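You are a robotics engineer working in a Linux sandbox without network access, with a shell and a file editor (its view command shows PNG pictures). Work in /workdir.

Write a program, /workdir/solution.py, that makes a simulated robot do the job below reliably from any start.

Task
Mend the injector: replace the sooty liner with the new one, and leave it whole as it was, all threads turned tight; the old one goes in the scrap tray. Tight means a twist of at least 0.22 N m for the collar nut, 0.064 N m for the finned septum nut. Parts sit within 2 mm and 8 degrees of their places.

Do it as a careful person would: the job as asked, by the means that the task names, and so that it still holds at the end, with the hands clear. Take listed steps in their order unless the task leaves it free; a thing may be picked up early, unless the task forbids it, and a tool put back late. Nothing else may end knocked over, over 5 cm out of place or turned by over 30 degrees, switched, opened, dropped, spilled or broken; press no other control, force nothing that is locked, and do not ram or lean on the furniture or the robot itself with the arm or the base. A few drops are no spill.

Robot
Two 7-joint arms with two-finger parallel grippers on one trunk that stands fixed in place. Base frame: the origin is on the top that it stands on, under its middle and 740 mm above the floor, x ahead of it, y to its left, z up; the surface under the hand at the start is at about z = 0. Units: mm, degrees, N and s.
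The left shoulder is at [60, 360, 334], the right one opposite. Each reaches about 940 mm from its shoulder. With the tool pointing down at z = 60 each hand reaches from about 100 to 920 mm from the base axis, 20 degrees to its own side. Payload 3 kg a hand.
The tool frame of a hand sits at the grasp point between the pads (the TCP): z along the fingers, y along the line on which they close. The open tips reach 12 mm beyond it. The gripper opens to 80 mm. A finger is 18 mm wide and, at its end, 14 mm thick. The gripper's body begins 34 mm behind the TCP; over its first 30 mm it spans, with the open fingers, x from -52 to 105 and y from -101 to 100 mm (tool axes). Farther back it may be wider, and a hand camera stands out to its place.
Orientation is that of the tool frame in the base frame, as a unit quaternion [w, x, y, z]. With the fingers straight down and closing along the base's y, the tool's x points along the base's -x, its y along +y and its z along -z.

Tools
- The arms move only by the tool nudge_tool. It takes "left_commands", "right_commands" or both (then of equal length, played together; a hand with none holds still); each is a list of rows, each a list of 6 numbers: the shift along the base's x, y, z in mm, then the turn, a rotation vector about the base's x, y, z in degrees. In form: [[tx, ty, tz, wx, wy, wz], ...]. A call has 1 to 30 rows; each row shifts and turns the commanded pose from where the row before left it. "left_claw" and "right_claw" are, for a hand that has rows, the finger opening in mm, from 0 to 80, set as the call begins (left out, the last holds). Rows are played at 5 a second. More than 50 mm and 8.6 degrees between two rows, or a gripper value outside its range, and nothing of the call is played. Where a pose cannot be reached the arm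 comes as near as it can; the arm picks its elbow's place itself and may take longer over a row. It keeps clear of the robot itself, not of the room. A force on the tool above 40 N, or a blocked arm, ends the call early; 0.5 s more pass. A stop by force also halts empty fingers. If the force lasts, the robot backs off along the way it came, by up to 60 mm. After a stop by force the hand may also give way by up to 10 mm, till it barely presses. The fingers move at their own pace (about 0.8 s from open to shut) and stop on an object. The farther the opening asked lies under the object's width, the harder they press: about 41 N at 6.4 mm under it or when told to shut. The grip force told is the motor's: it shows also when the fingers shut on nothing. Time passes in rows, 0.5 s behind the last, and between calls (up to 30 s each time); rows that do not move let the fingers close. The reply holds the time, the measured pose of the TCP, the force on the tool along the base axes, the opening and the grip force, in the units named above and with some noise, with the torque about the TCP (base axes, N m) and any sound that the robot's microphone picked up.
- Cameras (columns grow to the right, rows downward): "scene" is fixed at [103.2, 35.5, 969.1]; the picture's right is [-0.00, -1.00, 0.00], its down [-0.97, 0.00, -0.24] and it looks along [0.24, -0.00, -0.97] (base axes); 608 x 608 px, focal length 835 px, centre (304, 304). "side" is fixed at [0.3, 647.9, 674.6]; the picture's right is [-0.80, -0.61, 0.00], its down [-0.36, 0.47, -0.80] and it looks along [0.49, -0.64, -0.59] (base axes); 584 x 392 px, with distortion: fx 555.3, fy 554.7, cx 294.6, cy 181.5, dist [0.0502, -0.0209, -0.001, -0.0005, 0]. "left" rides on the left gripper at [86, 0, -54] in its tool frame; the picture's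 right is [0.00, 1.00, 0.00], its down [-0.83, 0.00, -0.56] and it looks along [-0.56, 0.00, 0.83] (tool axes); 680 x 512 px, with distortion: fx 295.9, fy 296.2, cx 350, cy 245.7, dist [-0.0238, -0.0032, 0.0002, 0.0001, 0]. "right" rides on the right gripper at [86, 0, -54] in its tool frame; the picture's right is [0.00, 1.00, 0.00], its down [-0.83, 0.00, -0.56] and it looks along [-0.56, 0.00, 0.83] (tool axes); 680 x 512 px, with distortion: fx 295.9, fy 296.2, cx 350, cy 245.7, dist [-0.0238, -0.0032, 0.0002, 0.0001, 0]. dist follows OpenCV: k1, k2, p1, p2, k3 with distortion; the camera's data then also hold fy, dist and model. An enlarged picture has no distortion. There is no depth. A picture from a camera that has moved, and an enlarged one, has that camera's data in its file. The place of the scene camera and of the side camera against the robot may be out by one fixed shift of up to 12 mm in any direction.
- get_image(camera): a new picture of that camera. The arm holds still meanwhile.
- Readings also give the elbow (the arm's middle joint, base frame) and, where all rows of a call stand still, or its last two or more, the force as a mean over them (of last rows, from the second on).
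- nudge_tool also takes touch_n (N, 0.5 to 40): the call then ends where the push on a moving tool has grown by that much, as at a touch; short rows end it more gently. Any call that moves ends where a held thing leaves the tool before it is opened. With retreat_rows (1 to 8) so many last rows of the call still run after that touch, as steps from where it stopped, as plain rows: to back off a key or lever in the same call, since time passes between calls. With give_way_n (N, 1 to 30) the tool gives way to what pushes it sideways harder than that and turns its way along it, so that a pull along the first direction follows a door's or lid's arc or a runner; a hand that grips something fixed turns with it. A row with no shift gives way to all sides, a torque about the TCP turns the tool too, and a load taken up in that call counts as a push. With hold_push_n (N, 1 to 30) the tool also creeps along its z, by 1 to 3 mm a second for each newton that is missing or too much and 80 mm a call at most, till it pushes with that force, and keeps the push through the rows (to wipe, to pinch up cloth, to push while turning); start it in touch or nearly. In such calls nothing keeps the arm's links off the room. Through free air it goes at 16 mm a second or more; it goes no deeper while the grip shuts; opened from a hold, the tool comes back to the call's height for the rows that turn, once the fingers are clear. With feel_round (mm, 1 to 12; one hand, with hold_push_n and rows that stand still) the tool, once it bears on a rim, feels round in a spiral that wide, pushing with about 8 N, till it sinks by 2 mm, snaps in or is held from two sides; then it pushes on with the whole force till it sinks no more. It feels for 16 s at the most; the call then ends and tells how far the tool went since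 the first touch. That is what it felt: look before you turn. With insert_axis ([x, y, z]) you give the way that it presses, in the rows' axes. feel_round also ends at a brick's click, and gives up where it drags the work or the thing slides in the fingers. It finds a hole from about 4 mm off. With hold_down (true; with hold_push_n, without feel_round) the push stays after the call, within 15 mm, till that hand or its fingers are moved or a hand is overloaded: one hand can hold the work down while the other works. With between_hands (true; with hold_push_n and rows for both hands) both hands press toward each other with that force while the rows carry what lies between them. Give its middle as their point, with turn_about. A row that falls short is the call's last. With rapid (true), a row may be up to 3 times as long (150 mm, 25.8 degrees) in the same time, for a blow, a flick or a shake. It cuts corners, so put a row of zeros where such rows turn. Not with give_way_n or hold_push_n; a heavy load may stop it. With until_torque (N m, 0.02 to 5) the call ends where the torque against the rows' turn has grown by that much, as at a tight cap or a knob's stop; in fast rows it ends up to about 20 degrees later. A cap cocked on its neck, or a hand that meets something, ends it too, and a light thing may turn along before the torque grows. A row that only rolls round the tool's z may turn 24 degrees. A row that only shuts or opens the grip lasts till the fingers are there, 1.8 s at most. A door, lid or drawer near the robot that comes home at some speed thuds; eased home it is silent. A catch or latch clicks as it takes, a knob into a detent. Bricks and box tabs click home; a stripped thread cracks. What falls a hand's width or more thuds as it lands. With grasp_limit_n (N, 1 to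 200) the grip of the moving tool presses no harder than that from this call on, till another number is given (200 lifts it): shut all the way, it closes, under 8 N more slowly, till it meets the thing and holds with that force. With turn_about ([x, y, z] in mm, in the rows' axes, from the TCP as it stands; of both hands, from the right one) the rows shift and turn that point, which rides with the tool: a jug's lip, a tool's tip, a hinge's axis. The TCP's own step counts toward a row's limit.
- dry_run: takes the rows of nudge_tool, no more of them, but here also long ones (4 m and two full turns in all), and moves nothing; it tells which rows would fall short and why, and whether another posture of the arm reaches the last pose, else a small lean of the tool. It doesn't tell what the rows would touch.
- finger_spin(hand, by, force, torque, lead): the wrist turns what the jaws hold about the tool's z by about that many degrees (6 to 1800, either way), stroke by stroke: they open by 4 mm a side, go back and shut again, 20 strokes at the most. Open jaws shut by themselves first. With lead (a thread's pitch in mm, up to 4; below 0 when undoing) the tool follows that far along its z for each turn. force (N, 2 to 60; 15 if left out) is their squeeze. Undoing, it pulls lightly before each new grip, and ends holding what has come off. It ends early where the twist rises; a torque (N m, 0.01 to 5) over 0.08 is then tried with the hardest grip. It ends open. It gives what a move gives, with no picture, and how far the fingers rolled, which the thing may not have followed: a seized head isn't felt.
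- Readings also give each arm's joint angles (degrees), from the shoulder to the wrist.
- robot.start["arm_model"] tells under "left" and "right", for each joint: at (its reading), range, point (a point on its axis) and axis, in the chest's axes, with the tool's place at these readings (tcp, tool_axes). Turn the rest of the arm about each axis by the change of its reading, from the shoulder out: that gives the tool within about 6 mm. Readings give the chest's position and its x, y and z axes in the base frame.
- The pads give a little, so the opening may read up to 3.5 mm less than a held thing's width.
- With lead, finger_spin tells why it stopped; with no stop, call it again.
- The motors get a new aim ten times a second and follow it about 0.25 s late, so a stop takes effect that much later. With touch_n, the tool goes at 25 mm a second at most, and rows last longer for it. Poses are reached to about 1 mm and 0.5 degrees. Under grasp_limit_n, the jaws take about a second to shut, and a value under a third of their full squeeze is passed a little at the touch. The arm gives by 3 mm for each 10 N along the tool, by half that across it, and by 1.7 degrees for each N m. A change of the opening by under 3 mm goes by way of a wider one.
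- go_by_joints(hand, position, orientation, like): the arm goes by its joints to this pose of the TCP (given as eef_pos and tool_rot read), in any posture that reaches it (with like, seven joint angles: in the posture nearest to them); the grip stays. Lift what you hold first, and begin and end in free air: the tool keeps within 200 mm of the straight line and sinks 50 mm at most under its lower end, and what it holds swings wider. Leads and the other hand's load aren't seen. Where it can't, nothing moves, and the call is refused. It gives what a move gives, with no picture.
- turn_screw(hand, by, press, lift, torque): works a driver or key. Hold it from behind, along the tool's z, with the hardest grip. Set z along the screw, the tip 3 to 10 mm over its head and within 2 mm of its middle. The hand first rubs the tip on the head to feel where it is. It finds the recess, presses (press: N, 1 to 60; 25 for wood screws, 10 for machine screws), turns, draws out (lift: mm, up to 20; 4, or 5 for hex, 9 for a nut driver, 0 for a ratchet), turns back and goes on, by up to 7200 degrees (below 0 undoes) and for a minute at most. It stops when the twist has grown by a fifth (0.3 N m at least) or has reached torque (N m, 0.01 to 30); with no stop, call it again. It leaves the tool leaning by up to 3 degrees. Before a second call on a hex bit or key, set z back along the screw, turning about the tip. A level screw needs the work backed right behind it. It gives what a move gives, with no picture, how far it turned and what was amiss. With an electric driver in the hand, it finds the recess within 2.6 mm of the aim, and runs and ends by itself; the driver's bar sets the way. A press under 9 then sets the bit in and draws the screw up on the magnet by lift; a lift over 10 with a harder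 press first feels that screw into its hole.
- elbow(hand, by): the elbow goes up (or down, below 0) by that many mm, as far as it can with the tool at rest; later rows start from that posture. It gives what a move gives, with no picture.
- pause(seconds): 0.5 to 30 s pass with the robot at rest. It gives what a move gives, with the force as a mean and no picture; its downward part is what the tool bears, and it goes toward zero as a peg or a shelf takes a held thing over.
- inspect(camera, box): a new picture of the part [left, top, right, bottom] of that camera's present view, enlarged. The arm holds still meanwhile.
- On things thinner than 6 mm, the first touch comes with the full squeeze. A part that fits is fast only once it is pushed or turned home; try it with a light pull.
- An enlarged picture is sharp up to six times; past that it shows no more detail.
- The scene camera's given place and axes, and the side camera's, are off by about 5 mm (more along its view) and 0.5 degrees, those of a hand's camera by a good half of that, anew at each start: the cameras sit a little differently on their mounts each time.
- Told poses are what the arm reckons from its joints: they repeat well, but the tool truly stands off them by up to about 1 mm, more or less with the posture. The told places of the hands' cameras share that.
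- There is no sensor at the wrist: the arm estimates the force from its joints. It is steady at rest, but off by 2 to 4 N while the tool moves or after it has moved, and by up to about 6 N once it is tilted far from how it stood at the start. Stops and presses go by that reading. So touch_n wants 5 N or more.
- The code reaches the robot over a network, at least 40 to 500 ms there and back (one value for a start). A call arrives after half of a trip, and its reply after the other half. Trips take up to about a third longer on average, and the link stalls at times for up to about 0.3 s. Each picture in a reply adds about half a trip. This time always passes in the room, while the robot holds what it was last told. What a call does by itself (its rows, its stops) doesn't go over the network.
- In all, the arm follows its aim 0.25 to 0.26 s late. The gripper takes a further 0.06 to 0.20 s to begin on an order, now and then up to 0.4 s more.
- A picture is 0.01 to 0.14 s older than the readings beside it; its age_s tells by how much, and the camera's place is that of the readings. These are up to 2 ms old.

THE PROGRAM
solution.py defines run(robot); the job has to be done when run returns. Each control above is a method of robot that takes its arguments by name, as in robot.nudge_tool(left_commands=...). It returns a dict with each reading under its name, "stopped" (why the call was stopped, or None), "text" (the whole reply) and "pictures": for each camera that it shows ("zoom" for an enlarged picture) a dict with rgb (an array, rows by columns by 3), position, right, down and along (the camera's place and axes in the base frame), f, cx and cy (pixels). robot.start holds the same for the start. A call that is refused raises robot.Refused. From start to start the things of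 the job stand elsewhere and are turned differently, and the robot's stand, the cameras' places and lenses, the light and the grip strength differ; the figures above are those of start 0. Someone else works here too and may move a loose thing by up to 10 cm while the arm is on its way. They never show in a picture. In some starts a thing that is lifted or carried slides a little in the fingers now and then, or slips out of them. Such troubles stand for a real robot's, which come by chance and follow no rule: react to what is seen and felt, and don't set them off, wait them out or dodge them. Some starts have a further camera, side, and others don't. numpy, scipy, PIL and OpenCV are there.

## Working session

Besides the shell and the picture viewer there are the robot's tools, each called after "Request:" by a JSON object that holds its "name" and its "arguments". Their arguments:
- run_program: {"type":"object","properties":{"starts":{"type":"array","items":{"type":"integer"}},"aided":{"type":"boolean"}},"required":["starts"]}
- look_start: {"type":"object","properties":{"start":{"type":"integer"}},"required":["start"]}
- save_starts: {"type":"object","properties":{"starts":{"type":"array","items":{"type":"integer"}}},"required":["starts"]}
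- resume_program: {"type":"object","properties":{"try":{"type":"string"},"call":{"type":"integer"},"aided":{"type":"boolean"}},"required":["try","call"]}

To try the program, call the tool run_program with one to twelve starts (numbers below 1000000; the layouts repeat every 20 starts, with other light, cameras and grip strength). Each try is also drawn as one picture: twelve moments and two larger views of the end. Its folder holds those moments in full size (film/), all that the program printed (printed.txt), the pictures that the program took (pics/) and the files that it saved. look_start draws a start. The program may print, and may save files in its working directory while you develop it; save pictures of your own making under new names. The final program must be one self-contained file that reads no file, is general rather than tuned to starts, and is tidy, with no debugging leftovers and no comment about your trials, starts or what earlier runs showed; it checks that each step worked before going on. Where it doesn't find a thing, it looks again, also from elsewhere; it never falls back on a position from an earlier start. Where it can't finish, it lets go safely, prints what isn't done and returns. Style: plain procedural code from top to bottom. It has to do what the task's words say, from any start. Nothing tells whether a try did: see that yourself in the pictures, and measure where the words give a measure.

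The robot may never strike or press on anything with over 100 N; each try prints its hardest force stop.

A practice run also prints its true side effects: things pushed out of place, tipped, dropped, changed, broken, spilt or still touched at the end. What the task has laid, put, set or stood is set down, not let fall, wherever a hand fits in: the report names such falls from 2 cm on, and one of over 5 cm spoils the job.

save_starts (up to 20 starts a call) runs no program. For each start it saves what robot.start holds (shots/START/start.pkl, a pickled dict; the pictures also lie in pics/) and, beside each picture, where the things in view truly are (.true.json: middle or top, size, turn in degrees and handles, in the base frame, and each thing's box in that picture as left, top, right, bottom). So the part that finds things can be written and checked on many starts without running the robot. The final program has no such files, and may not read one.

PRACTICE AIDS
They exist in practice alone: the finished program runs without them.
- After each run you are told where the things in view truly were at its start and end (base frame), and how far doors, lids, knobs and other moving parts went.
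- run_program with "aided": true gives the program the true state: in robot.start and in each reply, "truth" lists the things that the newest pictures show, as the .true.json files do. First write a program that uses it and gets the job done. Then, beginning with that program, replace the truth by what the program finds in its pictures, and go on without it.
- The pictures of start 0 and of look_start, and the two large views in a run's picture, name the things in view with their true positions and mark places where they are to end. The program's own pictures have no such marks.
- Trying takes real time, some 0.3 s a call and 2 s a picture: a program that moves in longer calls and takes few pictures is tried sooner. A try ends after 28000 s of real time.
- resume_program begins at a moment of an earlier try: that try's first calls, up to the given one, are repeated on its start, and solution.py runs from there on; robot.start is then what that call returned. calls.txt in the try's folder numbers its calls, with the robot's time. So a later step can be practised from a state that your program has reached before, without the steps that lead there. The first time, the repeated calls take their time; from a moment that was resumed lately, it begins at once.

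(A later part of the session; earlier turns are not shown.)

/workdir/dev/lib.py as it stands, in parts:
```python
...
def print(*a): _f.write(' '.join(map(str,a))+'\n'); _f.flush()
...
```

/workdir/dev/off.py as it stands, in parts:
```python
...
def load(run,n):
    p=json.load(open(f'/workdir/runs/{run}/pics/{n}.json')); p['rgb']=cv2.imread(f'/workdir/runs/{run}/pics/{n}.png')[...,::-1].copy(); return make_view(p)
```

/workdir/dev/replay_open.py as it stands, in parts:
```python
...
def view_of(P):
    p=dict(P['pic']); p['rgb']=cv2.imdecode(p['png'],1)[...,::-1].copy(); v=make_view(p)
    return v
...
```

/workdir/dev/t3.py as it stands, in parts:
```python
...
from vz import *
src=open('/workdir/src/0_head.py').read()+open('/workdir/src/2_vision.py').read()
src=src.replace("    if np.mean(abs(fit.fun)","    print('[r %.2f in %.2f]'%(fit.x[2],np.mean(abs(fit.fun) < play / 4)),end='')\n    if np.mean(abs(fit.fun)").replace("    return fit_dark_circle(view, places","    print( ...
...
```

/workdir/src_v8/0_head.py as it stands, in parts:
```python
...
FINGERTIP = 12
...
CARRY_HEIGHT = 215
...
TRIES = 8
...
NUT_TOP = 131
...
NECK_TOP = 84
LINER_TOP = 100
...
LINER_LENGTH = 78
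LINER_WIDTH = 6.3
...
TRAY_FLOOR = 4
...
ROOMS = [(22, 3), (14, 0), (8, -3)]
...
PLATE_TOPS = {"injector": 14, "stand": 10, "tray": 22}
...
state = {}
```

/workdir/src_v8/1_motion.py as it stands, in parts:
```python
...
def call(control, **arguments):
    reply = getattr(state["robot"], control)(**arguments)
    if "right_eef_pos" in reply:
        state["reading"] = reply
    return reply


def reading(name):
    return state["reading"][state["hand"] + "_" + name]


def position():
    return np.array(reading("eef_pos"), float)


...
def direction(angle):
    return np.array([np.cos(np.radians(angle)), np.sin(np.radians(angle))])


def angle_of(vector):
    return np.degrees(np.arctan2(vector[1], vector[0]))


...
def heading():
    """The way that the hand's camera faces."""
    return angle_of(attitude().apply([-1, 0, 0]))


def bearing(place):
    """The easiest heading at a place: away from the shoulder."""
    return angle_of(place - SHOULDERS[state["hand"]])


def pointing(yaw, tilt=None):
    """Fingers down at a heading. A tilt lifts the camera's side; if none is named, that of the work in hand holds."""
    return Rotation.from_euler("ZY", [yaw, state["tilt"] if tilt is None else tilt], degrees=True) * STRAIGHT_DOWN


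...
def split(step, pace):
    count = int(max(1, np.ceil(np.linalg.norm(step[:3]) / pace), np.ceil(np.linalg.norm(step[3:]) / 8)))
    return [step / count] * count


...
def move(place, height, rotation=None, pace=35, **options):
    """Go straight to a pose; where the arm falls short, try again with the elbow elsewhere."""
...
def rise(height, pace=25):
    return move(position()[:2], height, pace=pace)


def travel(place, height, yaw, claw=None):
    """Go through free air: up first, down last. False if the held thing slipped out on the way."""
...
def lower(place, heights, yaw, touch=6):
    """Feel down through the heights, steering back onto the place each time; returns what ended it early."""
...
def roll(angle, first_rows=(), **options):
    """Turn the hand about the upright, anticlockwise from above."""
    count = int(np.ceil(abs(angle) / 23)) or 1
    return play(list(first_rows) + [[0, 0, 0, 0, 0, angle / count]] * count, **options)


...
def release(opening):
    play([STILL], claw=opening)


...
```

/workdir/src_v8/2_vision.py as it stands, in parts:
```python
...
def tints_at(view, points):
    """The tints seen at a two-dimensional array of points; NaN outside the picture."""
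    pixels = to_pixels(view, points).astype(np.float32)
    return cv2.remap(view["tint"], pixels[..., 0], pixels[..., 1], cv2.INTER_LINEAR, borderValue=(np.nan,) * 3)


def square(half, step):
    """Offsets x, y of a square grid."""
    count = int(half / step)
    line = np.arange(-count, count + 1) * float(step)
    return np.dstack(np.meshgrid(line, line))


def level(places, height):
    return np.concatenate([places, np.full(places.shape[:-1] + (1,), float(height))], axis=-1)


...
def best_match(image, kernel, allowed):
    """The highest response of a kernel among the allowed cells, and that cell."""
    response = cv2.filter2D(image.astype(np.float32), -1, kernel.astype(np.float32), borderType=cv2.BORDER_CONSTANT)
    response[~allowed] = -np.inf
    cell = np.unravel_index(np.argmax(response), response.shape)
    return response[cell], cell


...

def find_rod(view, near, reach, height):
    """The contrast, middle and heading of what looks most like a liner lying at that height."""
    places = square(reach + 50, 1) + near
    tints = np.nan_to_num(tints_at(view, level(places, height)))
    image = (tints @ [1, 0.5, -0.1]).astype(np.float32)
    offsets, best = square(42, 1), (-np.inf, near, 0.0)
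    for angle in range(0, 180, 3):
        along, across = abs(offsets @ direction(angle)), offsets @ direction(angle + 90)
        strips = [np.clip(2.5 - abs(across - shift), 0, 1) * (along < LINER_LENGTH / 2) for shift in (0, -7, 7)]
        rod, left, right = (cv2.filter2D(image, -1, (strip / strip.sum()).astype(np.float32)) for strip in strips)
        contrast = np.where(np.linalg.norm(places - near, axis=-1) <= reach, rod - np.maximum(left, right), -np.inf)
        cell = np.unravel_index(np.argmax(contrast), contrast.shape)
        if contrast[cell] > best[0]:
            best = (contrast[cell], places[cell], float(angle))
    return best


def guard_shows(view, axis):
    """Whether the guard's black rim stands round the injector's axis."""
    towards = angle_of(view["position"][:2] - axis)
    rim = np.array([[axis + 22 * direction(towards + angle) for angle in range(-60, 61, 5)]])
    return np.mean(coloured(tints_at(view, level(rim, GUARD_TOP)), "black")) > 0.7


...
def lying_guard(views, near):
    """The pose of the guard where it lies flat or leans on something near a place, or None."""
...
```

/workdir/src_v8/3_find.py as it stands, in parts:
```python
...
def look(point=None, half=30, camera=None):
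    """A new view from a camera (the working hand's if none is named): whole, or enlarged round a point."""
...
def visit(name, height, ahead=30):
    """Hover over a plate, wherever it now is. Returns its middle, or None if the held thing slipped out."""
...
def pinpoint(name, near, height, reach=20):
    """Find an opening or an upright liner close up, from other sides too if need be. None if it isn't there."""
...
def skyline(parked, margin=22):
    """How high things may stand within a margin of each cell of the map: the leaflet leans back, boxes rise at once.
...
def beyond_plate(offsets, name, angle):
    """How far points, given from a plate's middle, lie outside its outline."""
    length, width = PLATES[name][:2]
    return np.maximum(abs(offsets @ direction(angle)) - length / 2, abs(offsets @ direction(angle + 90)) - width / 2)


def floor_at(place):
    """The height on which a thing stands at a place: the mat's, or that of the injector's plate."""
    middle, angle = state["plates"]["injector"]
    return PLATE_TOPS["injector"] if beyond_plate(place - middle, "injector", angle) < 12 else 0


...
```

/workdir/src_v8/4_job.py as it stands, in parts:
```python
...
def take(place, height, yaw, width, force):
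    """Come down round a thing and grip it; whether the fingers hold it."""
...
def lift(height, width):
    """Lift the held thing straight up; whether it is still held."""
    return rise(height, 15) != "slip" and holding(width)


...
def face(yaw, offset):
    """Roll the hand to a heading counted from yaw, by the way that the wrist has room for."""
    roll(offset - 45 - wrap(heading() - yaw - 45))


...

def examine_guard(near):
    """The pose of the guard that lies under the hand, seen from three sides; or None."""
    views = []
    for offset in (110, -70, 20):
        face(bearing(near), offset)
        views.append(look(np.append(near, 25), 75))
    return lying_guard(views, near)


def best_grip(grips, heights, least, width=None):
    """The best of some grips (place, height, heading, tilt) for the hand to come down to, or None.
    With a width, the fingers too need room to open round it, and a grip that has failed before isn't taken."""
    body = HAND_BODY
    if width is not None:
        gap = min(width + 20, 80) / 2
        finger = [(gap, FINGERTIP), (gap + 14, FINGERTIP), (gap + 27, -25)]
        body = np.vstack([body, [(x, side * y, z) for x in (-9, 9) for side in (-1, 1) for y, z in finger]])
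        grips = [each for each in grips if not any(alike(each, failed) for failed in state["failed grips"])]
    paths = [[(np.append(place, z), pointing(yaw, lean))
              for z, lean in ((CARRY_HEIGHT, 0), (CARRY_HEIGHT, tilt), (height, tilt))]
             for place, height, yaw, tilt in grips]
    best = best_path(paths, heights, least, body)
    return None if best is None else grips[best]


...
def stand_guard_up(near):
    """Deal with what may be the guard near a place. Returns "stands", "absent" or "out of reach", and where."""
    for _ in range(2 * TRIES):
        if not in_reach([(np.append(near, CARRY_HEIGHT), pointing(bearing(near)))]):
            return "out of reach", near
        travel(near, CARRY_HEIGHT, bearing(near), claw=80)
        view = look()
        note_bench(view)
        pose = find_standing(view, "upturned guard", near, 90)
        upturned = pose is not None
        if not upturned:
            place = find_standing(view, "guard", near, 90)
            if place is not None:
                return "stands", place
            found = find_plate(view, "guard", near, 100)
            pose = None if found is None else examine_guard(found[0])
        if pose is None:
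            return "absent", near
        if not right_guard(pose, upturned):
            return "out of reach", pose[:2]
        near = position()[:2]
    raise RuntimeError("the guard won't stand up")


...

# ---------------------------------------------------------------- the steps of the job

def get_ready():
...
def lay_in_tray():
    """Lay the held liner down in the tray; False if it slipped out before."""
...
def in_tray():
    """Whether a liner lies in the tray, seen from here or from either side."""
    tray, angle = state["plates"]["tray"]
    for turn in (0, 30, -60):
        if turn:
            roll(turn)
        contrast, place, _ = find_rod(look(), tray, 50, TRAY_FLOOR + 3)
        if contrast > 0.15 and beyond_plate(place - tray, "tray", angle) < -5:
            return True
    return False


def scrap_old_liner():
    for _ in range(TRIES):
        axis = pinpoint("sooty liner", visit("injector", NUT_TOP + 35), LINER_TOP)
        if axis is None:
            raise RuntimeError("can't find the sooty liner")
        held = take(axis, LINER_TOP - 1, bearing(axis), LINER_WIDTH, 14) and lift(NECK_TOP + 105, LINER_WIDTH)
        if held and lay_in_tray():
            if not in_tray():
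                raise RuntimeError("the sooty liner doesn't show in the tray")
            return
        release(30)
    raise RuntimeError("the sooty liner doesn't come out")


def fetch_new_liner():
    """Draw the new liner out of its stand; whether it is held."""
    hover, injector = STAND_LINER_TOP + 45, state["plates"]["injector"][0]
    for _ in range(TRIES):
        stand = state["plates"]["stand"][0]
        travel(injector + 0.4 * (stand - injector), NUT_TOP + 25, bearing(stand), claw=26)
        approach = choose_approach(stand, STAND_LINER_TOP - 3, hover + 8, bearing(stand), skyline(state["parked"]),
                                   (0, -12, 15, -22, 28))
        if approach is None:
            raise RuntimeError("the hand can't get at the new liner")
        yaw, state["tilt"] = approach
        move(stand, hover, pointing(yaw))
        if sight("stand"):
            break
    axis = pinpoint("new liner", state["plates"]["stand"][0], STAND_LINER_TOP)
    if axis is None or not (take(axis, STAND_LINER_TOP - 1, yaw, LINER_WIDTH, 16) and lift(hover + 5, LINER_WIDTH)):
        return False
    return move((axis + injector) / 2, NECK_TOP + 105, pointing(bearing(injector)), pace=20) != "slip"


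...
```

View /tmp/m.png

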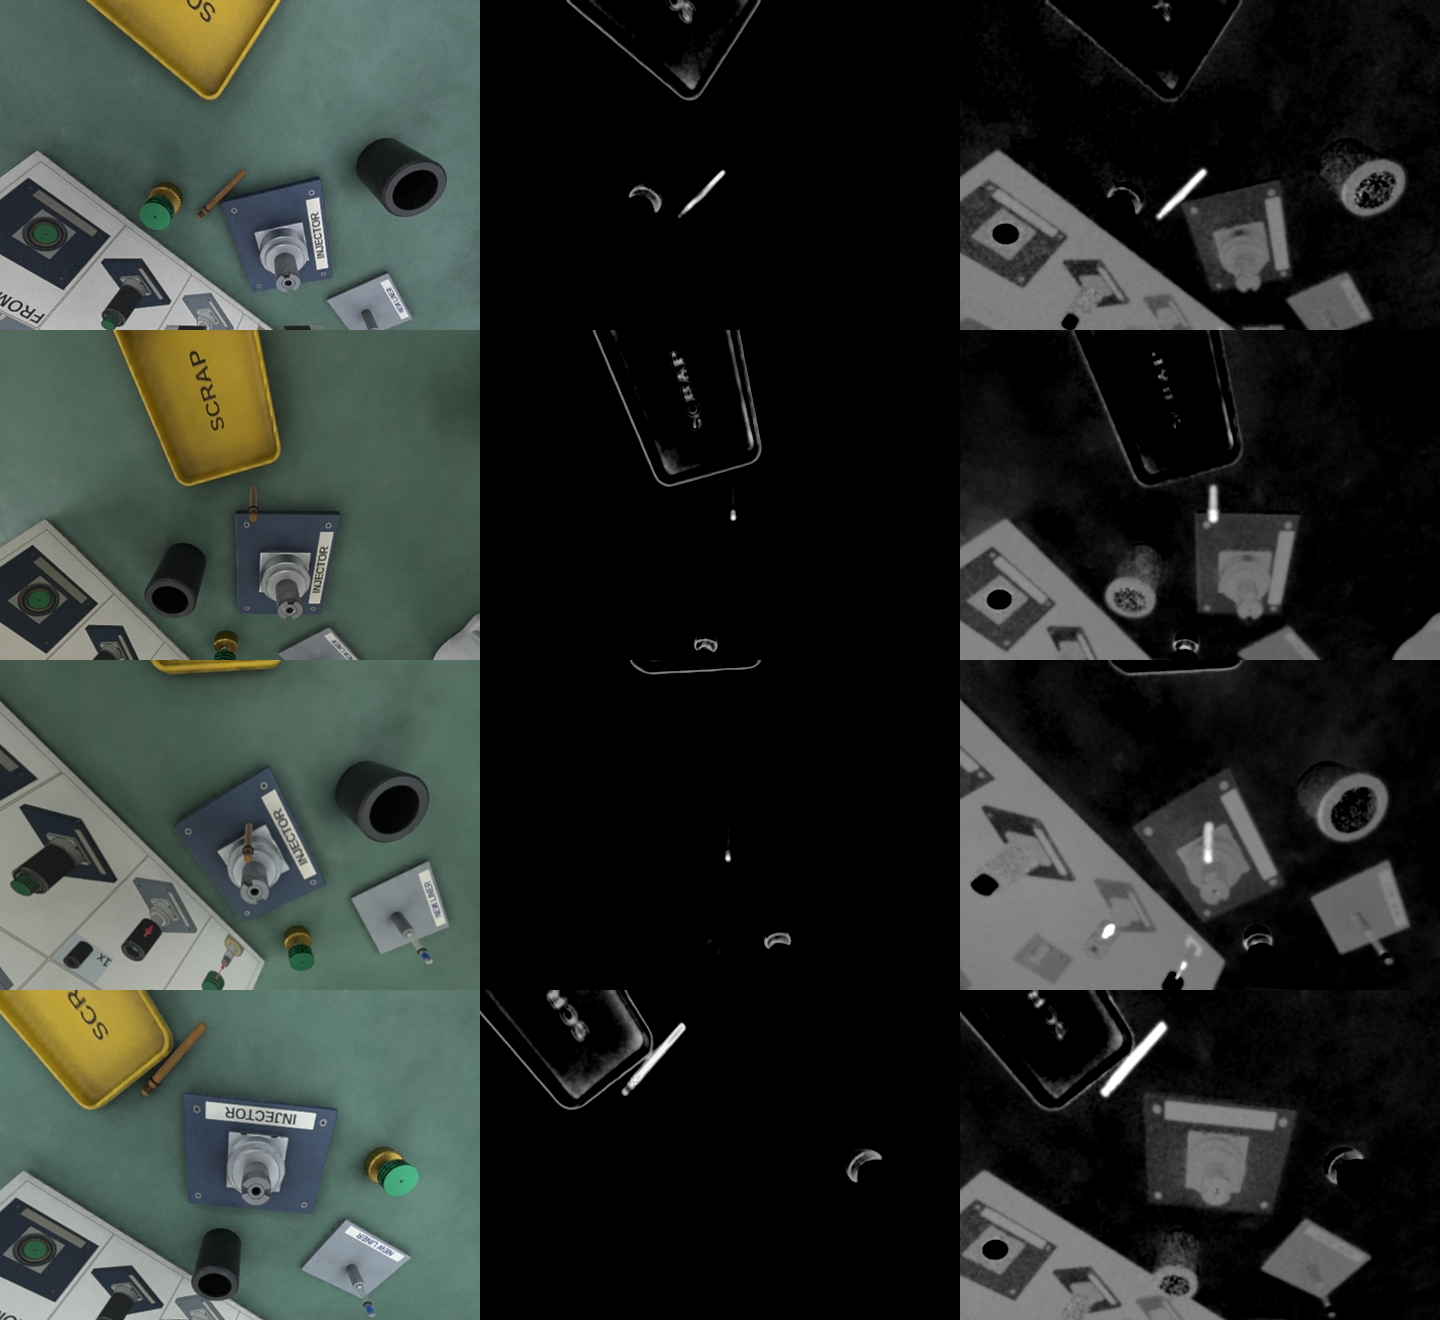

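```bash
cd /workdir; python3 - <<'EOF'
def sub(f,a,b):
    s=open(f).read(); assert s.count(a)==1,(f,a,s.count(a)); open(f,'w').write(s.replace(a,b))
def between(f,a,b,new):
    s=open(f).read(); i=s.index(a); j=s.index(b,i); open(f,'w').write(s[:i]+new+s[j:])
between('src/2_vision.py','def find_rod(','def guard_shows(','''def find_rod(image):
    """What looks most like a lying liner in a square image of 1 mm cells: its contrast, its offset from the image's
    middle and its heading."""
    places, offsets, best = square(len(image) // 2, 1), square(42, 1), (-np.inf, None, None)
    allowed = np.linalg.norm(places, axis=-1) <= len(image) // 2 - 50
    for angle in range(0, 180, 3):
        along, across = abs(offsets @ direction(angle)), offsets @ direction(angle + 90)
        strips = [np.clip(2.5 - abs(across - shift), 0, 1) * (along < LINER_LENGTH / 2) for shift in (0, -7, 7)]
        rod, left, right = (cv2.filter2D(np.float32(image), -1, np.float32(strip / strip.sum())) for strip in strips)
        contrast = np.where(allowed, rod - np.maximum(left, right), -np.inf)
        cell = np.unravel_index(np.argmax(contrast), contrast.shape)
        if contrast[cell] > best[0]:
            best = (contrast[cell], places[cell], float(angle))
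    return best


def brownness(views, places, heights):
    """The share of some views and heights in which each place shows the sooty liner's colour."""
    tints = np.array([tints_at(view, level(places, height)) for view in views for height in heights])
    return np.mean((tints[..., 0] > 0.3) & (tints[..., 0] + 0.6 * tints[..., 1] > 0.16), axis=0)


def stray_liner(views, near):
    """The place of the fallen sooty liner near another, and its heading (None if it stands on its end); or None."""
    places, radii = square(170, 1) + near, np.linalg.norm(square(11, 1), axis=-1)
    core, ring = radii < 2.5, abs(radii - 9) < 2
    score, cell = best_match(brownness(views, places, range(20, 76, 8)), core / core.sum() - ring / ring.sum(),
                             np.linalg.norm(places - near, axis=-1) <= 120)
    finds = [(score, places[cell] - near, None)] + [find_rod(brownness(views, places, [z])) for z in (4, 11, 18)]
    score, offset, angle = max(finds, key=lambda found: found[0])
    return (near + offset, angle) if score > 0.4 else None


''')
sub('src/3_find.py','''def floor_at(place):
    """The height on which a thing stands at a place: the mat's, or that of the injector's plate."""
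    middle, angle = state["plates"]["injector"]
    return PLATE_TOPS["injector"] if beyond_plate(place - middle, "injector", angle) < 12 else 0
''','''def floor_at(place, overhang=12):
    """The height on which a thing stands at a place: the mat's, or that of the injector's plate."""
    middle, angle = state["plates"]["injector"]
    return PLATE_TOPS["injector"] if beyond_plate(place - middle, "injector", angle) < overhang else 0
''')
between('src/4_job.py','def examine_guard(','def best_grip(','''def look_round(near, half):
    """Views of what lies under the hand, from three sides."""
    views = []
    for offset in (110, -70, 20):
        face(bearing(near), offset)
        views.append(look(np.append(near, 25), half))
    return views


''')
sub('src/4_job.py','examine_guard(found[0])','lying_guard(look_round(found[0], 75), found[0])')
sub('src/4_job.py','''# ---------------------------------------------------------------- the steps of the job
''','''def scrap_lying_liner(place, angle):
    """Pick the lying sooty liner up with the fingertips and lay it in the tray; whether it got there."""
    tray, tray_angle = state["plates"]["tray"]
    spots = [(place + shift * direction(angle), angle + skew + turn)
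             for skew in (0, 15, -15, 30, -30) for shift in (0, 14, -14, 28, -28) for turn in (0, 180)]
    firsts = [(spot, floor_at(spot, 0) + FINGERTIP + 4, yaw, 0) for spot, yaw in spots]
    choices = (best_grip(firsts, skyline(state["parked"], margin), least, LINER_WIDTH) for margin, least in ROOMS)
    first = next((choice for choice in choices if choice is not None), None)
    if first is None:
        raise RuntimeError("the hand can't get at the fallen sooty liner")
    spot, height, yaw, _ = first
    ahead = (place - spot) @ direction(yaw)
    lasts = [(tray - ahead * direction(way), TRAY_FLOOR + FINGERTIP, way, 0)
             for way in tray_angle + np.array([0, 180, 30, 210, -30, 150, 90, 270])]
    last = best_grip(lasts, skyline(state["parked"]), -3)
    if last is None:
        raise RuntimeError("the hand can't reach into the tray")
    travel(spot, CARRY_HEIGHT, yaw, claw=LINER_WIDTH + 20)
    lower(spot, [height + 10, height - 9], yaw)
    if not (take(spot, position()[2] + 1.5, yaw, LINER_WIDTH, 14) and lift(CARRY_HEIGHT, LINER_WIDTH)):
        state["failed grips"].append(first)
        return False
    spot, height, yaw, _ = last
    if not travel(spot, CARRY_HEIGHT, yaw) or lower(spot, [height + 10, height - 5], yaw) == "slip":
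        return False
    release(18)
    rise(CARRY_HEIGHT)
    return True


def scrap_stray_liner():
    """Search from the injector to the tray for the fallen sooty liner and lay it in the tray; whether it got there."""
    injector, tray = state["plates"]["injector"][0], visit("tray", CARRY_HEIGHT)
    if in_tray():
        return True
    for share in (0.7, 0.35, 0):
        near = injector + share * (tray - injector)
        travel(near, CARRY_HEIGHT, bearing(near), claw=80)
        found = stray_liner(look_round(near, 300), near)
        if found is None:
            continue
        place, angle = found
        if angle is not None:
            return scrap_lying_liner(place, angle)
        held = take(place, floor_at(place, 0) + LINER_LENGTH - 1, bearing(place), LINER_WIDTH, 14)
        return held and lift(NECK_TOP + 105, LINER_WIDTH) and lay_in_tray()
    return False


# ---------------------------------------------------------------- the steps of the job
''')
sub('src/4_job.py','''        contrast, place, _ = find_rod(look(), tray, 50, TRAY_FLOOR + 3)
        if contrast > 0.15 and beyond_plate(place - tray, "tray", angle) < -5:
''','''        tints = np.nan_to_num(tints_at(look(), level(square(100, 1) + tray, TRAY_FLOOR + 3)))
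        contrast, offset, _ = find_rod(tints @ [1, 0.5, -0.1])
        if contrast > 0.15 and beyond_plate(offset, "tray", angle) < -5:
''')
between('src/4_job.py','def scrap_old_liner(','def fetch_new_liner(','''def scrap_old_liner():
    for _ in range(TRIES):
        axis = pinpoint("sooty liner", visit("injector", NUT_TOP + 35), LINER_TOP)
        if axis is not None and take(axis, LINER_TOP - 1, bearing(axis), LINER_WIDTH, 14):
            laid = lift(NECK_TOP + 105, LINER_WIDTH) and lay_in_tray()
        else:
            laid = scrap_stray_liner()
        if laid and in_tray():
            return
        release(30)
    raise RuntimeError("the sooty liner doesn't show in the tray")


''')
EOF
cat > dev/x12.py <<'EOF'

import random
_MORE=['scrap_stray_liner','scrap_lying_liner','stray_liner']
def drop_sooty():
    random.seed(int(state['reading']['left_eef_pos'][0]*100+position()[1]*10)+_SEED)
    axis=pinpoint("sooty liner", visit("injector", NUT_TOP + 35), LINER_TOP)
    take(axis, LINER_TOP - 1, bearing(axis), LINER_WIDTH, 14); lift(NECK_TOP + 105, LINER_WIDTH)
    a=position()[:2]; b=state['plates']['tray'][0]
    d=random.choice([random.uniform(4,14),random.uniform(4,14),random.uniform(14,60),random.uniform(60,200)])
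    move(a+d*direction(angle_of(b-a)),position()[2],pointing(heading(),random.uniform(0,6))); release(reading('opening')+6)
    call('pause',seconds=2); print('d=%.0f'%d)
    release(30)
_SEED=0
_job0=job
def job():
    J=_job0()
    return J[:3]+[('drop',drop_sooty)]+J[3:4]
EOF
awk 'length>120' src/*.py; dev/b.sh dev/x12.py; cat > /tmp/r2.py <<'EOF'
exec(open('/workdir/dev/replay_open.py').read().split('def one')[0])
import time
for d,near in [('063_start760',(360,14)),('066_start765',(335,-130))]:
    P=pickle.load(open(f'/workdir/runs/{d}/log.pkl','rb')); V=[]
    for q in P[:2]:
        v=view_of(q); v['tint']-=q['mats']['right']; V.append(v)
    t=time.time(); print(stray_liner(V,np.array(near,float)),time.time()-t)
# in_tray regression and empty-tray contrast
for d in sorted(glob.glob('/workdir/runs/059_*')):
    P=pickle.load(open(d+'/log.pkl','rb')); txt=open(d+'/log.txt').read()
    m=re.search(r'pic(\d+) [^\n]*\n *< find_rod view \[(.*?)\] 50 7 = (.*)',txt); k=int(m[1]); tray=np.array(eval(m[2])); out=[]
    for q in (P[k],P[k-1]):
        v=view_of(q); v['tint']-=q['mats']['right']
        R=Rotation.from_quat(np.roll(q['reading']['right_tool_rot'],-1)); s,t=q['err']['right']
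        v['position']+=R.apply(s); v['axes']=Rotation.from_rotvec(R.apply(t),degrees=True).apply(v['axes'])
        c,o,a=find_rod(np.nan_to_num(tints_at(v,level(square(100,1)+tray,7)))@[1,.5,-.1]); out.append((round(float(c),2),(o+tray).tolist(),a))
    print(d[-9:],m[3],out)
EOF
python3 /tmp/r2.py
```

```text
(array([412.,  22.]), 9.0) 4.385740041732788
(array([ 331., -188.]), 177.0) 4.338137149810791
start1007 (0.19,[287.87, -82.51],96.00) [(0.19, [287.87, -82.51], 96.0), (0.19, [308.87, -63.510000000000005], 51.0)]
_start760 (0.26,[324.18, -128.04],108.00) [(0.26, [324.18, -128.04], 108.0), (0.23, [366.18, -108.03999999999999], 39.0)]
_start761 (0.30,[323.76, -168.57],60.00) [(0.3, [323.76, -168.57], 60.0), (0.22, [347.76, -154.57], 39.0)]
_start762 (0.31,[264.87, -109.77],78.00) [(0.31, [264.87, -109.77], 78.0), (0.2, [282.87, -84.77], 54.0)]
_start763 (0.28,[239.11, -135.32],60.00) [(0.28, [239.11, -135.32], 60.0), (0.2, [269.11, -107.32], 51.0)]
_start764 (0.31,[266.65, -202.04],84.00) [(0.31, [266.65, -202.04], 84.0), (0.21, [298.65, -181.04], 39.0)]
_start765 (0.31,[349.74, -257.76],78.00) [(0.31, [349.74, -257.76], 78.0), (0.22, [395.74, -255.76], 15.0)]
_start766 (0.25,[203.76, -149.26],114.00) [(0.25, [203.76, -149.26], 114.0), (0.21, [229.76, -113.25999999999999], 54.0)]
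_start767 (0.30,[287.71, -85.62],99.00) [(0.3, [287.71, -85.62], 99.0), (0.22, [312.71, -54.620000000000005], 51.0)]
_start768 (0.33,[345.38, -122.56],69.00) [(0.33, [345.38, -122.56], 69.0), (0.22, [379.38, -92.56], 42.0)]
_start769 (0.32,[340.08, -85.49],93.00) [(0.32, [340.08, -85.49], 93.0), (0.23, [368.08, -59.489999999999995], 45.0)]
_start770 (0.31,[305.07, -118.49],84.00) [(0.31, [305.07, -118.49], 84.0), (0.2, [327.07, -94.49], 48.0)]
```

Request:
{"name": "run_program", "arguments": {"starts": [771,772,773,774,775,776,777,778,779,780,781,782]}}

```text
start 771: the program ran to its end; ended at 207 s after 143 calls; force stops 0; side effects: inlet worn was dropped, not set down; picture: runs/067_start771/film.png
truly, at the start (base frame, mm): injector base middle [198.0, -42.0, 42.0], turned -123.0 degrees; liner middle [234.0, 130.0, 47.0], turned -91.0 degrees; collar nut middle [198.0, -42.0, 83.0], turned -123.0 degrees; finned septum nut middle [198.0, -42.0, 123.0], turned -123.0 degrees; heat guard middle [198.0, -42.0, 77.0], turned -123.0 degrees; scrap tray top [234.0, -248.0, 4.0], turned -79.0 degrees; injector leaflet middle [502.0, -107.0, 133.0], turned -84.0 degrees; purple glove carton middle [530.0, -435.0, 35.0], turned -96.0 degrees; green wipes box middle [530.0, 335.0, 40.0], turned -82.0 degrees; scrap tray middle [234.0, -248.0, 11.0], turned -79.0 degrees
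truly, at the end (base frame, mm): injector base middle [198.0, -42.0, 42.0], turned -123.0 degrees; liner middle [234.0, 130.0, 47.0], turned -91.0 degrees; injector head middle [329.0, 81.0, 22.0], turned -55.0 degrees; collar nut middle [329.0, 82.0, 9.0], turned -16.0 degrees; finned septum nut middle [329.0, 81.0, 43.0], turned -55.0 degrees; heat guard middle [323.0, -72.0, 37.0], turned -166.0 degrees; sooty liner middle [241.0, -163.0, 4.0], turned -114.0 degrees; scrap tray top [234.0, -248.0, 4.0], turned -79.0 degrees; scrap tray middle [234.0, -248.0, 11.0], turned -79.0 degrees; injector leaflet middle [502.0, -107.0, 133.0], turned -84.0 degrees; new liner stand middle [226.0, 130.0, 21.0], turned -91.0 degrees; green wipes box middle [530.0, 335.0, 40.0], turned -82.0 degrees
d=52
Stopped: the hand can't get at the fallen sooty liner. Not done: scrap the sooty liner.

start 772: the program ran to its end; ended at 229 s after 144 calls; force stops 0; side effects: inlet worn was dropped, not set down; picture: runs/067_start772/film.png
truly, at the start (base frame, mm): injector base middle [341.0, -44.0, 42.0], turned -97.0 degrees; liner middle [301.0, 110.0, 47.0], turned -89.0 degrees; collar nut middle [341.0, -44.0, 83.0], turned -97.0 degrees; finned septum nut middle [341.0, -44.0, 123.0], turned -97.0 degrees; heat guard middle [341.0, -44.0, 77.0], turned -97.0 degrees; scrap tray top [305.0, -269.0, 4.0], turned -81.0 degrees; purple glove carton middle [580.0, -435.0, 35.0], turned -96.0 degrees; injector leaflet middle [570.0, -113.0, 133.0], turned -93.0 degrees; scrap tray middle [305.0, -269.0, 11.0], turned -81.0 degrees; new liner stand middle [293.0, 109.0, 21.0], turned -89.0 degrees; green wipes box middle [580.0, 335.0, 40.0],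 turned -82.0 degrees
truly, at the end (base frame, mm): injector base middle [341.0, -44.0, 42.0], turned -97.0 degrees; liner middle [301.0, 110.0, 47.0], turned -89.0 degrees; injector head middle [409.0, 80.0, 22.0], turned -118.0 degrees; collar nut middle [410.0, 80.0, 9.0], turned -92.0 degrees; finned septum nut middle [408.0, 81.0, 43.0], turned -118.0 degrees; heat guard middle [220.0, -10.0, 37.0], turned -105.0 degrees; sooty liner middle [450.0, -163.0, 4.0], turned 6.0 degrees; scrap tray top [305.0, -269.0, 4.0], turned -81.0 degrees; injector leaflet middle [570.0, -113.0, 133.0], turned -93.0 degrees; scrap tray middle [305.0, -269.0, 11.0], turned -81.0 degrees; new liner stand middle [293.0, 109.0, 21.0], turned -89.0 degrees; green wipes box middle [580.0, 335.0, 40.0], turned -82.0 degrees
d=13
Stopped: the hand can't get at the fallen sooty liner. Not done: scrap the sooty liner.

start 773: the program ran to its end; ended at 518 s after 377 calls; force stops 0; side effects: inlet worn was dropped, not set down; picture: runs/067_start773/film.png
truly, at the start (base frame, mm): injector base middle [206.0, -20.0, 42.0], turned -105.0 degrees; liner middle [248.0, 140.0, 47.0], turned -90.0 degrees; collar nut middle [206.0, -20.0, 83.0], turned -105.0 degrees; finned septum nut middle [206.0, -20.0, 123.0], turned -105.0 degrees; heat guard middle [206.0, -20.0, 77.0], turned -105.0 degrees; scrap tray top [248.0, -274.0, 4.0], turned -104.0 degrees; injector leaflet middle [493.0, -63.0, 133.0], turned -88.0 degrees; purple glove carton middle [530.0, -435.0, 35.0], turned -96.0 degrees; green wipes box middle [530.0, 335.0, 40.0], turned -82.0 degrees
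truly, at the end (base frame, mm): injector base middle [206.0, -20.0, 42.0], turned -105.0 degrees; liner middle [248.0, 140.0, 47.0], turned -90.0 degrees; injector head middle [330.0, 119.0, 22.0], turned -136.0 degrees; collar nut middle [330.0, 119.0, 9.0], turned -113.0 degrees; finned septum nut middle [330.0, 119.0, 43.0], turned -136.0 degrees; heat guard middle [320.0, -51.0, 37.0], turned -147.0 degrees; sooty liner middle [234.0, -192.0, 39.0], turned -105.0 degrees; scrap tray top [248.0, -274.0, 4.0], turned -104.0 degrees; scrap tray middle [248.0, -274.0, 11.0], turned -104.0 degrees; injector leaflet middle [493.0, -63.0, 133.0], turned -88.0 degrees; centrifuge lid middle [549.0, 850.0, 328.0], turned to -0.0 degrees (shut 0.0, open 98.0); new liner stand middle [240.0, 140.0, 21.0], turned -90.0 degrees; green wipes box middle [530.0, 335.0, 40.0], turned -82.0 degrees; purple glove carton middle [530.0, -435.0, 35.0], turned -96.0 degrees
truly, parts that move: centrifuge lid turns from 0 (shut) to 98 (open) degrees: -0 at the start, -0 to -0 on the way, -0 at the end
d=173
Stopped: the sooty liner doesn't show in the tray. Not done: scrap the sooty liner.

start 774: the program ran to its end; ended at 192 s after 137 calls; force stops 0; side effects: inlet worn was dropped, not set down; picture: runs/067_start774/film.png
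truly, at the start (base frame, mm): injector base middle [244.0, 79.0, 42.0], turned -144.0 degrees; liner middle [298.0, 240.0, 47.0], turned -90.0 degrees; collar nut middle [244.0, 79.0, 83.0], turned -144.0 degrees; finned septum nut middle [244.0, 79.0, 123.0], turned -144.0 degrees; heat guard middle [244.0, 79.0, 77.0], turned -144.0 degrees; scrap tray top [304.0, -191.0, 4.0], turned -81.0 degrees; injector leaflet middle [542.0, 1.0, 133.0], turned -86.0 degrees; green wipes box middle [580.0, 435.0, 40.0], turned -82.0 degrees; purple glove carton middle [580.0, -335.0, 35.0], turned -96.0 degrees; scrap tray middle [304.0, -191.0, 11.0], turned -81.0 degrees
truly, at the end (base frame, mm): injector base middle [244.0, 79.0, 42.0], turned -144.0 degrees; liner middle [298.0, 240.0, 47.0], turned -90.0 degrees; injector head middle [390.0, 100.0, 22.0], turned 178.0 degrees; collar nut middle [390.0, 101.0, 9.0], turned -150.0 degrees; finned septum nut middle [390.0, 100.0, 43.0], turned 178.0 degrees; heat guard middle [321.0, -9.0, 37.0], turned -132.0 degrees; sooty liner middle [284.0, -7.0, 4.0], turned -146.0 degrees; scrap tray top [304.0, -191.0, 4.0], turned -81.0 degrees; scrap tray middle [304.0, -191.0, 11.0], turned -81.0 degrees; injector leaflet middle [542.0, 1.0, 133.0], turned -86.0 degrees; green wipes box middle [580.0, 435.0, 40.0], turned -82.0 degrees; purple glove carton middle [580.0, -335.0, 35.0], turned -96.0 degrees; new liner stand middle [290.0, 240.0, 21.0], turned -90.0 degrees
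d=13
Stopped: the hand can't get at the fallen sooty liner. Not done: scrap the sooty liner.

start 775: the program ran to its end; ended at 226 s after 146 calls; force stops 0; side effects: inlet worn was dropped, not set down; picture: runs/067_start775/film.png
truly, at the start (base frame, mm): injector base middle [323.0, -70.0, 42.0], turned -99.0 degrees; liner middle [288.0, 123.0, 47.0], turned -79.0 degrees; collar nut middle [323.0, -70.0, 83.0], turned -99.0 degrees; finned septum nut middle [323.0, -70.0, 123.0], turned -99.0 degrees; heat guard middle [323.0, -70.0, 77.0], turned -99.0 degrees; scrap tray top [291.0, -289.0, 4.0], turned -73.0 degrees; injector leaflet middle [560.0, -93.0, 133.0], turned -94.0 degrees; purple glove carton middle [580.0, -435.0, 35.0], turned -96.0 degrees; scrap tray middle [291.0, -289.0, 11.0], turned -73.0 degrees; new liner stand middle [281.0, 121.0, 21.0], turned -79.0 degrees; green wipes box middle [580.0, 335.0, 40.0], turned -82.0 degrees
truly, at the end (base frame, mm): injector base middle [323.0, -70.0, 42.0], turned -99.0 degrees; liner middle [288.0, 123.0, 47.0], turned -79.0 degrees; injector head middle [220.0, -9.0, 22.0], turned -131.0 degrees; collar nut middle [220.0, -9.0, 9.0], turned -105.0 degrees; finned septum nut middle [220.0, -9.0, 43.0], turned -131.0 degrees; heat guard middle [399.0, 51.0, 37.0], turned -121.0 degrees; sooty liner middle [316.0, -164.0, 12.0], turned 113.0 degrees; scrap tray top [291.0, -289.0, 4.0], turned -73.0 degrees; scrap tray middle [291.0, -289.0, 11.0], turned -73.0 degrees; injector leaflet middle [560.0, -93.0, 133.0], turned -94.0 degrees; purple glove carton middle [580.0, -435.0, 35.0], turned -96.0 degrees; new liner stand middle [281.0, 121.0, 21.0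], turned -79.0 degrees; green wipes box middle [580.0, 335.0, 40.0], turned -82.0 degrees
d=27
Stopped: the hand can't reach into the tray. Not done: scrap the sooty liner.

start 776: the program ran to its end; ended at 270 s after 155 calls; force stops 1, the hardest at 40 N; side effects: none; picture: runs/067_start776/film.png
truly, at the start (base frame, mm): injector base middle [181.0, 70.0, 42.0], turned -95.0 degrees; liner middle [147.0, 222.0, 47.0], turned -103.0 degrees; collar nut middle [181.0, 70.0, 83.0], turned -95.0 degrees; finned septum nut middle [181.0, 70.0, 123.0], turned -95.0 degrees; heat guard middle [181.0, 70.0, 77.0], turned -95.0 degrees; scrap tray top [127.0, -110.0, 4.0], turned -88.0 degrees; injector leaflet middle [405.0, 26.0, 133.0], turned -94.0 degrees; green wipes box middle [430.0, 435.0, 40.0], turned -82.0 degrees; purple glove carton middle [430.0, -335.0, 35.0], turned -96.0 degrees
truly, at the end (base frame, mm): injector base middle [181.0, 70.0, 42.0], turned -95.0 degrees; liner middle [147.0, 222.0, 47.0], turned -103.0 degrees; collar nut middle [250.0, -60.0, 9.0], turned -143.0 degrees; finned septum nut middle [250.0, -60.0, 43.0], turned -163.0 degrees; heat guard middle [260.0, 200.0, 37.0], turned -150.0 degrees; sooty liner middle [124.0, -110.0, 8.0], turned 88.0 degrees; scrap tray top [127.0, -110.0, 4.0], turned -88.0 degrees; scrap tray middle [127.0, -110.0, 11.0], turned -88.0 degrees; injector leaflet middle [405.0, 26.0, 133.0], turned -94.0 degrees; green wipes box middle [430.0, 435.0, 40.0], turned -82.0 degrees; new liner stand middle [140.0, 224.0, 21.0], turned -103.0 degrees; purple glove carton middle [430.0, -335.0, 35.0], turned -96.0 degrees
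d=43
The injector is mended.

start 777: the program ran to its end; ended at 290 s after 167 calls; force stops 0; side effects: none; picture: runs/067_start777/film.png
truly, at the start (base frame, mm): injector base middle [330.0, 76.0, 42.0], turned -133.0 degrees; liner middle [299.0, 273.0, 47.0], turned -79.0 degrees; collar nut middle [330.0, 76.0, 83.0], turned -133.0 degrees; finned septum nut middle [330.0, 76.0, 123.0], turned -133.0 degrees; heat guard middle [330.0, 76.0, 77.0], turned -133.0 degrees; scrap tray top [297.0, -117.0, 4.0], turned -100.0 degrees; injector leaflet middle [563.0, 153.0, 133.0], turned -93.0 degrees; green wipes box middle [580.0, 485.0, 40.0], turned -82.0 degrees; purple glove carton middle [580.0, -285.0, 35.0], turned -96.0 degrees; new liner stand middle [291.0, 271.0, 21.0], turned -79.0 degrees
truly, at the end (base frame, mm): injector base middle [330.0, 75.0, 42.0], turned -132.0 degrees; liner middle [299.0, 273.0, 47.0], turned -79.0 degrees; collar nut middle [410.0, 10.0, 9.0], turned -154.0 degrees; finned septum nut middle [411.0, 10.0, 43.0], turned 166.0 degrees; heat guard middle [410.0, 181.0, 37.0], turned 176.0 degrees; sooty liner middle [299.0, -82.0, 18.0], turned -179.0 degrees; scrap tray top [297.0, -117.0, 4.0], turned -100.0 degrees; scrap tray middle [297.0, -117.0, 11.0], turned -100.0 degrees; purple glove carton middle [580.0, -285.0, 35.0], turned -96.0 degrees; injector leaflet middle [563.0, 153.0, 133.0], turned -93.0 degrees; green wipes box middle [580.0, 485.0, 40.0], turned -82.0 degrees; new liner stand middle [291.0, 271.0, 21.0], turned -79.0 degrees
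d=13
The injector is mended.

start 778: the program ran to its end; ended at 190 s after 137 calls; force stops 0; side effects: inlet worn was dropped, not set down; picture: runs/067_start778/film.png
truly, at the start (base frame, mm): injector base middle [208.0, 62.0, 42.0], turned -47.0 degrees; liner middle [340.0, 229.0, 47.0], turned -91.0 degrees; collar nut middle [208.0, 62.0, 83.0], turned -47.0 degrees; finned septum nut middle [208.0, 62.0, 123.0], turned -47.0 degrees; heat guard middle [208.0, 62.0, 77.0], turned -47.0 degrees; scrap tray top [356.0, -148.0, 4.0], turned -71.0 degrees; purple glove carton middle [630.0, -335.0, 35.0], turned -96.0 degrees; injector leaflet middle [624.0, -6.0, 133.0], turned -90.0 degrees; new liner stand middle [332.0, 230.0, 21.0], turned -91.0 degrees; green wipes box middle [630.0, 435.0, 40.0], turned -82.0 degrees; scrap tray middle [356.0, -148.0, 11.0], turned -71.0 degrees
truly, at the end (base frame, mm): injector base middle [208.0, 62.0, 42.0], turned -47.0 degrees; liner middle [340.0, 229.0, 47.0], turned -91.0 degrees; injector head middle [319.0, -11.0, 22.0], turned -14.0 degrees; collar nut middle [320.0, -11.0, 9.0], turned 14.0 degrees; finned septum nut middle [319.0, -11.0, 43.0], turned -14.0 degrees; heat guard middle [340.0, 100.0, 37.0], turned -60.0 degrees; sooty liner middle [324.0, 25.0, 4.0], turned 139.0 degrees; scrap tray top [356.0, -148.0, 4.0], turned -71.0 degrees; scrap tray middle [356.0, -148.0, 11.0], turned -71.0 degrees; injector leaflet middle [624.0, -6.0, 133.0], turned -90.0 degrees; new liner stand middle [332.0, 230.0, 21.0], turned -91.0 degrees; green wipes box middle [630.0, 435.0, 40.0], turned -82.0 degrees
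d=38
Stopped: the hand can't get at the fallen sooty liner. Not done: scrap the sooty liner.

start 779: the program ran to its end; ended at 192 s after 137 calls; force stops 0; side effects: inlet worn was dropped, not set down; picture: runs/067_start779/film.png
truly, at the start (base frame, mm): injector base middle [380.0, 42.0, 42.0], turned -94.0 degrees; liner middle [331.0, 214.0, 47.0], turned -89.0 degrees; injector head middle [380.0, 42.0, 102.0], turned -94.0 degrees; collar nut middle [380.0, 42.0, 83.0], turned -94.0 degrees; finned septum nut middle [380.0, 42.0, 123.0], turned -94.0 degrees; heat guard middle [380.0, 42.0, 77.0], turned -94.0 degrees; scrap tray top [305.0, -124.0, 4.0], turned -109.0 degrees; purple glove carton middle [630.0, -335.0, 35.0], turned -96.0 degrees; green wipes box middle [630.0, 435.0, 40.0], turned -82.0 degrees; injector leaflet middle [600.0, 63.0, 133.0], turned -84.0 degrees; scrap tray middle [305.0, -124.0, 11.0], turned -109.0 degrees; new liner stand middle [323.0, 214.0, 21.0], turned -89.0 degrees
truly, at the end (base frame, mm): injector base middle [379.0, 42.0, 42.0], turned -94.0 degrees; liner middle [331.0, 214.0, 47.0], turned -89.0 degrees; injector head middle [431.0, 170.0, 22.0], turned -115.0 degrees; collar nut middle [431.0, 171.0, 9.0], turned -90.0 degrees; finned septum nut middle [431.0, 170.0, 43.0], turned -115.0 degrees; heat guard middle [262.0, 52.0, 37.0], turned -107.0 degrees; sooty liner middle [305.0, -50.0, 4.0], turned 69.0 degrees; scrap tray top [305.0, -124.0, 4.0], turned -109.0 degrees; scrap tray middle [305.0, -124.0, 11.0], turned -109.0 degrees; injector leaflet middle [600.0, 63.0, 133.0], turned -84.0 degrees; new liner stand middle [323.0, 214.0, 21.0], turned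 -89.0 degrees; green wipes box middle [630.0, 435.0, 40.0], turned -82.0 degrees
d=22
Stopped: the hand can't get at the fallen sooty liner. Not done: scrap the sooty liner.

start 780: the program ran to its end; ended at 604 s after 411 calls; force stops 0; side effects: inlet worn was dropped, not set down; picture: runs/067_start780/film.png
truly, at the start (base frame, mm): injector base middle [385.0, 111.0, 42.0], turned -110.0 degrees; liner middle [348.0, 290.0, 47.0], turned -90.0 degrees; finned septum nut middle [385.0, 111.0, 123.0], turned -110.0 degrees; heat guard middle [385.0, 111.0, 77.0], turned -110.0 degrees; scrap tray top [327.0, -129.0, 4.0], turned -74.0 degrees; purple glove carton middle [630.0, -285.0, 35.0], turned -96.0 degrees; green wipes box middle [630.0, 485.0, 40.0], turned -82.0 degrees; injector leaflet middle [601.0, 98.0, 133.0], turned -83.0 degrees; new liner stand middle [340.0, 290.0, 21.0], turned -90.0 degrees; scrap tray middle [327.0, -129.0, 11.0], turned -74.0 degrees
truly, at the end (base frame, mm): injector base middle [385.0, 111.0, 42.0], turned -110.0 degrees; liner middle [348.0, 290.0, 47.0], turned -90.0 degrees; collar nut middle [468.0, 21.0, 9.0], turned -140.0 degrees; finned septum nut middle [467.0, 21.0, 43.0], turned -173.0 degrees; heat guard middle [258.0, 110.0, 37.0], turned -124.0 degrees; sooty liner middle [180.0, 36.0, 4.0], turned 4.0 degrees; scrap tray top [327.0, -129.0, 4.0], turned -74.0 degrees; injector leaflet middle [601.0, 98.0, 133.0], turned -83.0 degrees; new liner stand middle [340.0, 290.0, 21.0], turned -90.0 degrees; scrap tray middle [327.0, -129.0, 11.0], turned -74.0 degrees; green wipes box middle [630.0, 485.0, 40.0], turned -82.0 degrees
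d=180
Stopped: the sooty liner doesn't show in the tray. Not done: scrap the sooty liner.

start 781: the program ran to its end; ended at 227 s after 154 calls; force stops 0; side effects: none; picture: runs/067_start781/film.png
truly, at the start (base frame, mm): injector base middle [240.0, 44.0, 42.0], turned -70.0 degrees; liner middle [332.0, 220.0, 47.0], turned -88.0 degrees; collar nut middle [240.0, 44.0, 83.0], turned -70.0 degrees; finned septum nut middle [240.0, 44.0, 123.0], turned -70.0 degrees; heat guard middle [240.0, 44.0, 77.0], turned -70.0 degrees; scrap tray top [322.0, -175.0, 4.0], turned -122.0 degrees; purple glove carton middle [630.0, -335.0, 35.0], turned -96.0 degrees; injector leaflet middle [593.0, 50.0, 133.0], turned -101.0 degrees; scrap tray middle [322.0, -175.0, 11.0], turned -122.0 degrees; green wipes box middle [630.0, 435.0, 40.0], turned -82.0 degrees
truly, at the end (base frame, mm): injector base middle [240.0, 44.0, 42.0], turned -70.0 degrees; liner middle [332.0, 220.0, 47.0], turned -88.0 degrees; injector head middle [429.0, -30.0, 22.0], turned -145.0 degrees; collar nut middle [429.0, -30.0, 9.0], turned -113.0 degrees; finned septum nut middle [429.0, -30.0, 43.0], turned -145.0 degrees; heat guard middle [359.0, 60.0, 37.0], turned -82.0 degrees; sooty liner middle [324.0, -175.0, 8.0], turned -32.0 degrees; scrap tray top [322.0, -175.0, 4.0], turned -122.0 degrees; scrap tray middle [322.0, -175.0, 11.0], turned -122.0 degrees; injector leaflet middle [593.0, 50.0, 133.0], turned -101.0 degrees; purple glove carton middle [630.0, -335.0, 35.0], turned -96.0 degrees; green wipes box middle [630.0, 435.0, 40.0], turned -82.0 degrees
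d=9
The injector is mended.

start 782: the program ran to its end; ended at 227 s after 143 calls; force stops 0; side effects: inlet worn was dropped, not set down; picture: runs/067_start782/film.png
truly, at the start (base frame, mm): injector base middle [276.0, 74.0, 42.0], turned -116.0 degrees; liner middle [294.0, 261.0, 47.0], turned -77.0 degrees; collar nut middle [276.0, 74.0, 83.0], turned -116.0 degrees; finned septum nut middle [276.0, 74.0, 123.0], turned -116.0 degrees; heat guard middle [276.0, 74.0, 77.0], turned -116.0 degrees; scrap tray top [266.0, -115.0, 4.0], turned -101.0 degrees; injector leaflet middle [571.0, 119.0, 133.0], turned -88.0 degrees; purple glove carton middle [580.0, -285.0, 35.0], turned -96.0 degrees; new liner stand middle [286.0, 259.0, 21.0], turned -77.0 degrees; green wipes box middle [580.0, 485.0, 40.0], turned -82.0 degrees
truly, at the end (base frame, mm): injector base middle [275.0, 73.0, 42.0], turned -116.0 degrees; liner middle [294.0, 261.0, 47.0], turned -77.0 degrees; injector head middle [391.0, 159.0, 22.0], turned -122.0 degrees; collar nut middle [391.0, 160.0, 9.0], turned -92.0 degrees; finned septum nut middle [391.0, 159.0, 43.0], turned -122.0 degrees; heat guard middle [392.0, 40.0, 37.0], turned -155.0 degrees; sooty liner middle [319.0, 159.0, 11.0], turned -152.0 degrees; scrap tray top [266.0, -115.0, 4.0], turned -101.0 degrees; scrap tray middle [266.0, -115.0, 11.0], turned -101.0 degrees; injector leaflet middle [571.0, 119.0, 133.0], turned -88.0 degrees; new liner stand middle [286.0, 259.0, 21.0], turned -77.0 degrees; green wipes box middle [580.0, 485.0, 40.0], turned -82.0 degrees
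d=4
Stopped: the hand can't get at the fallen sooty liner. Not done: scrap the sooty liner.
```

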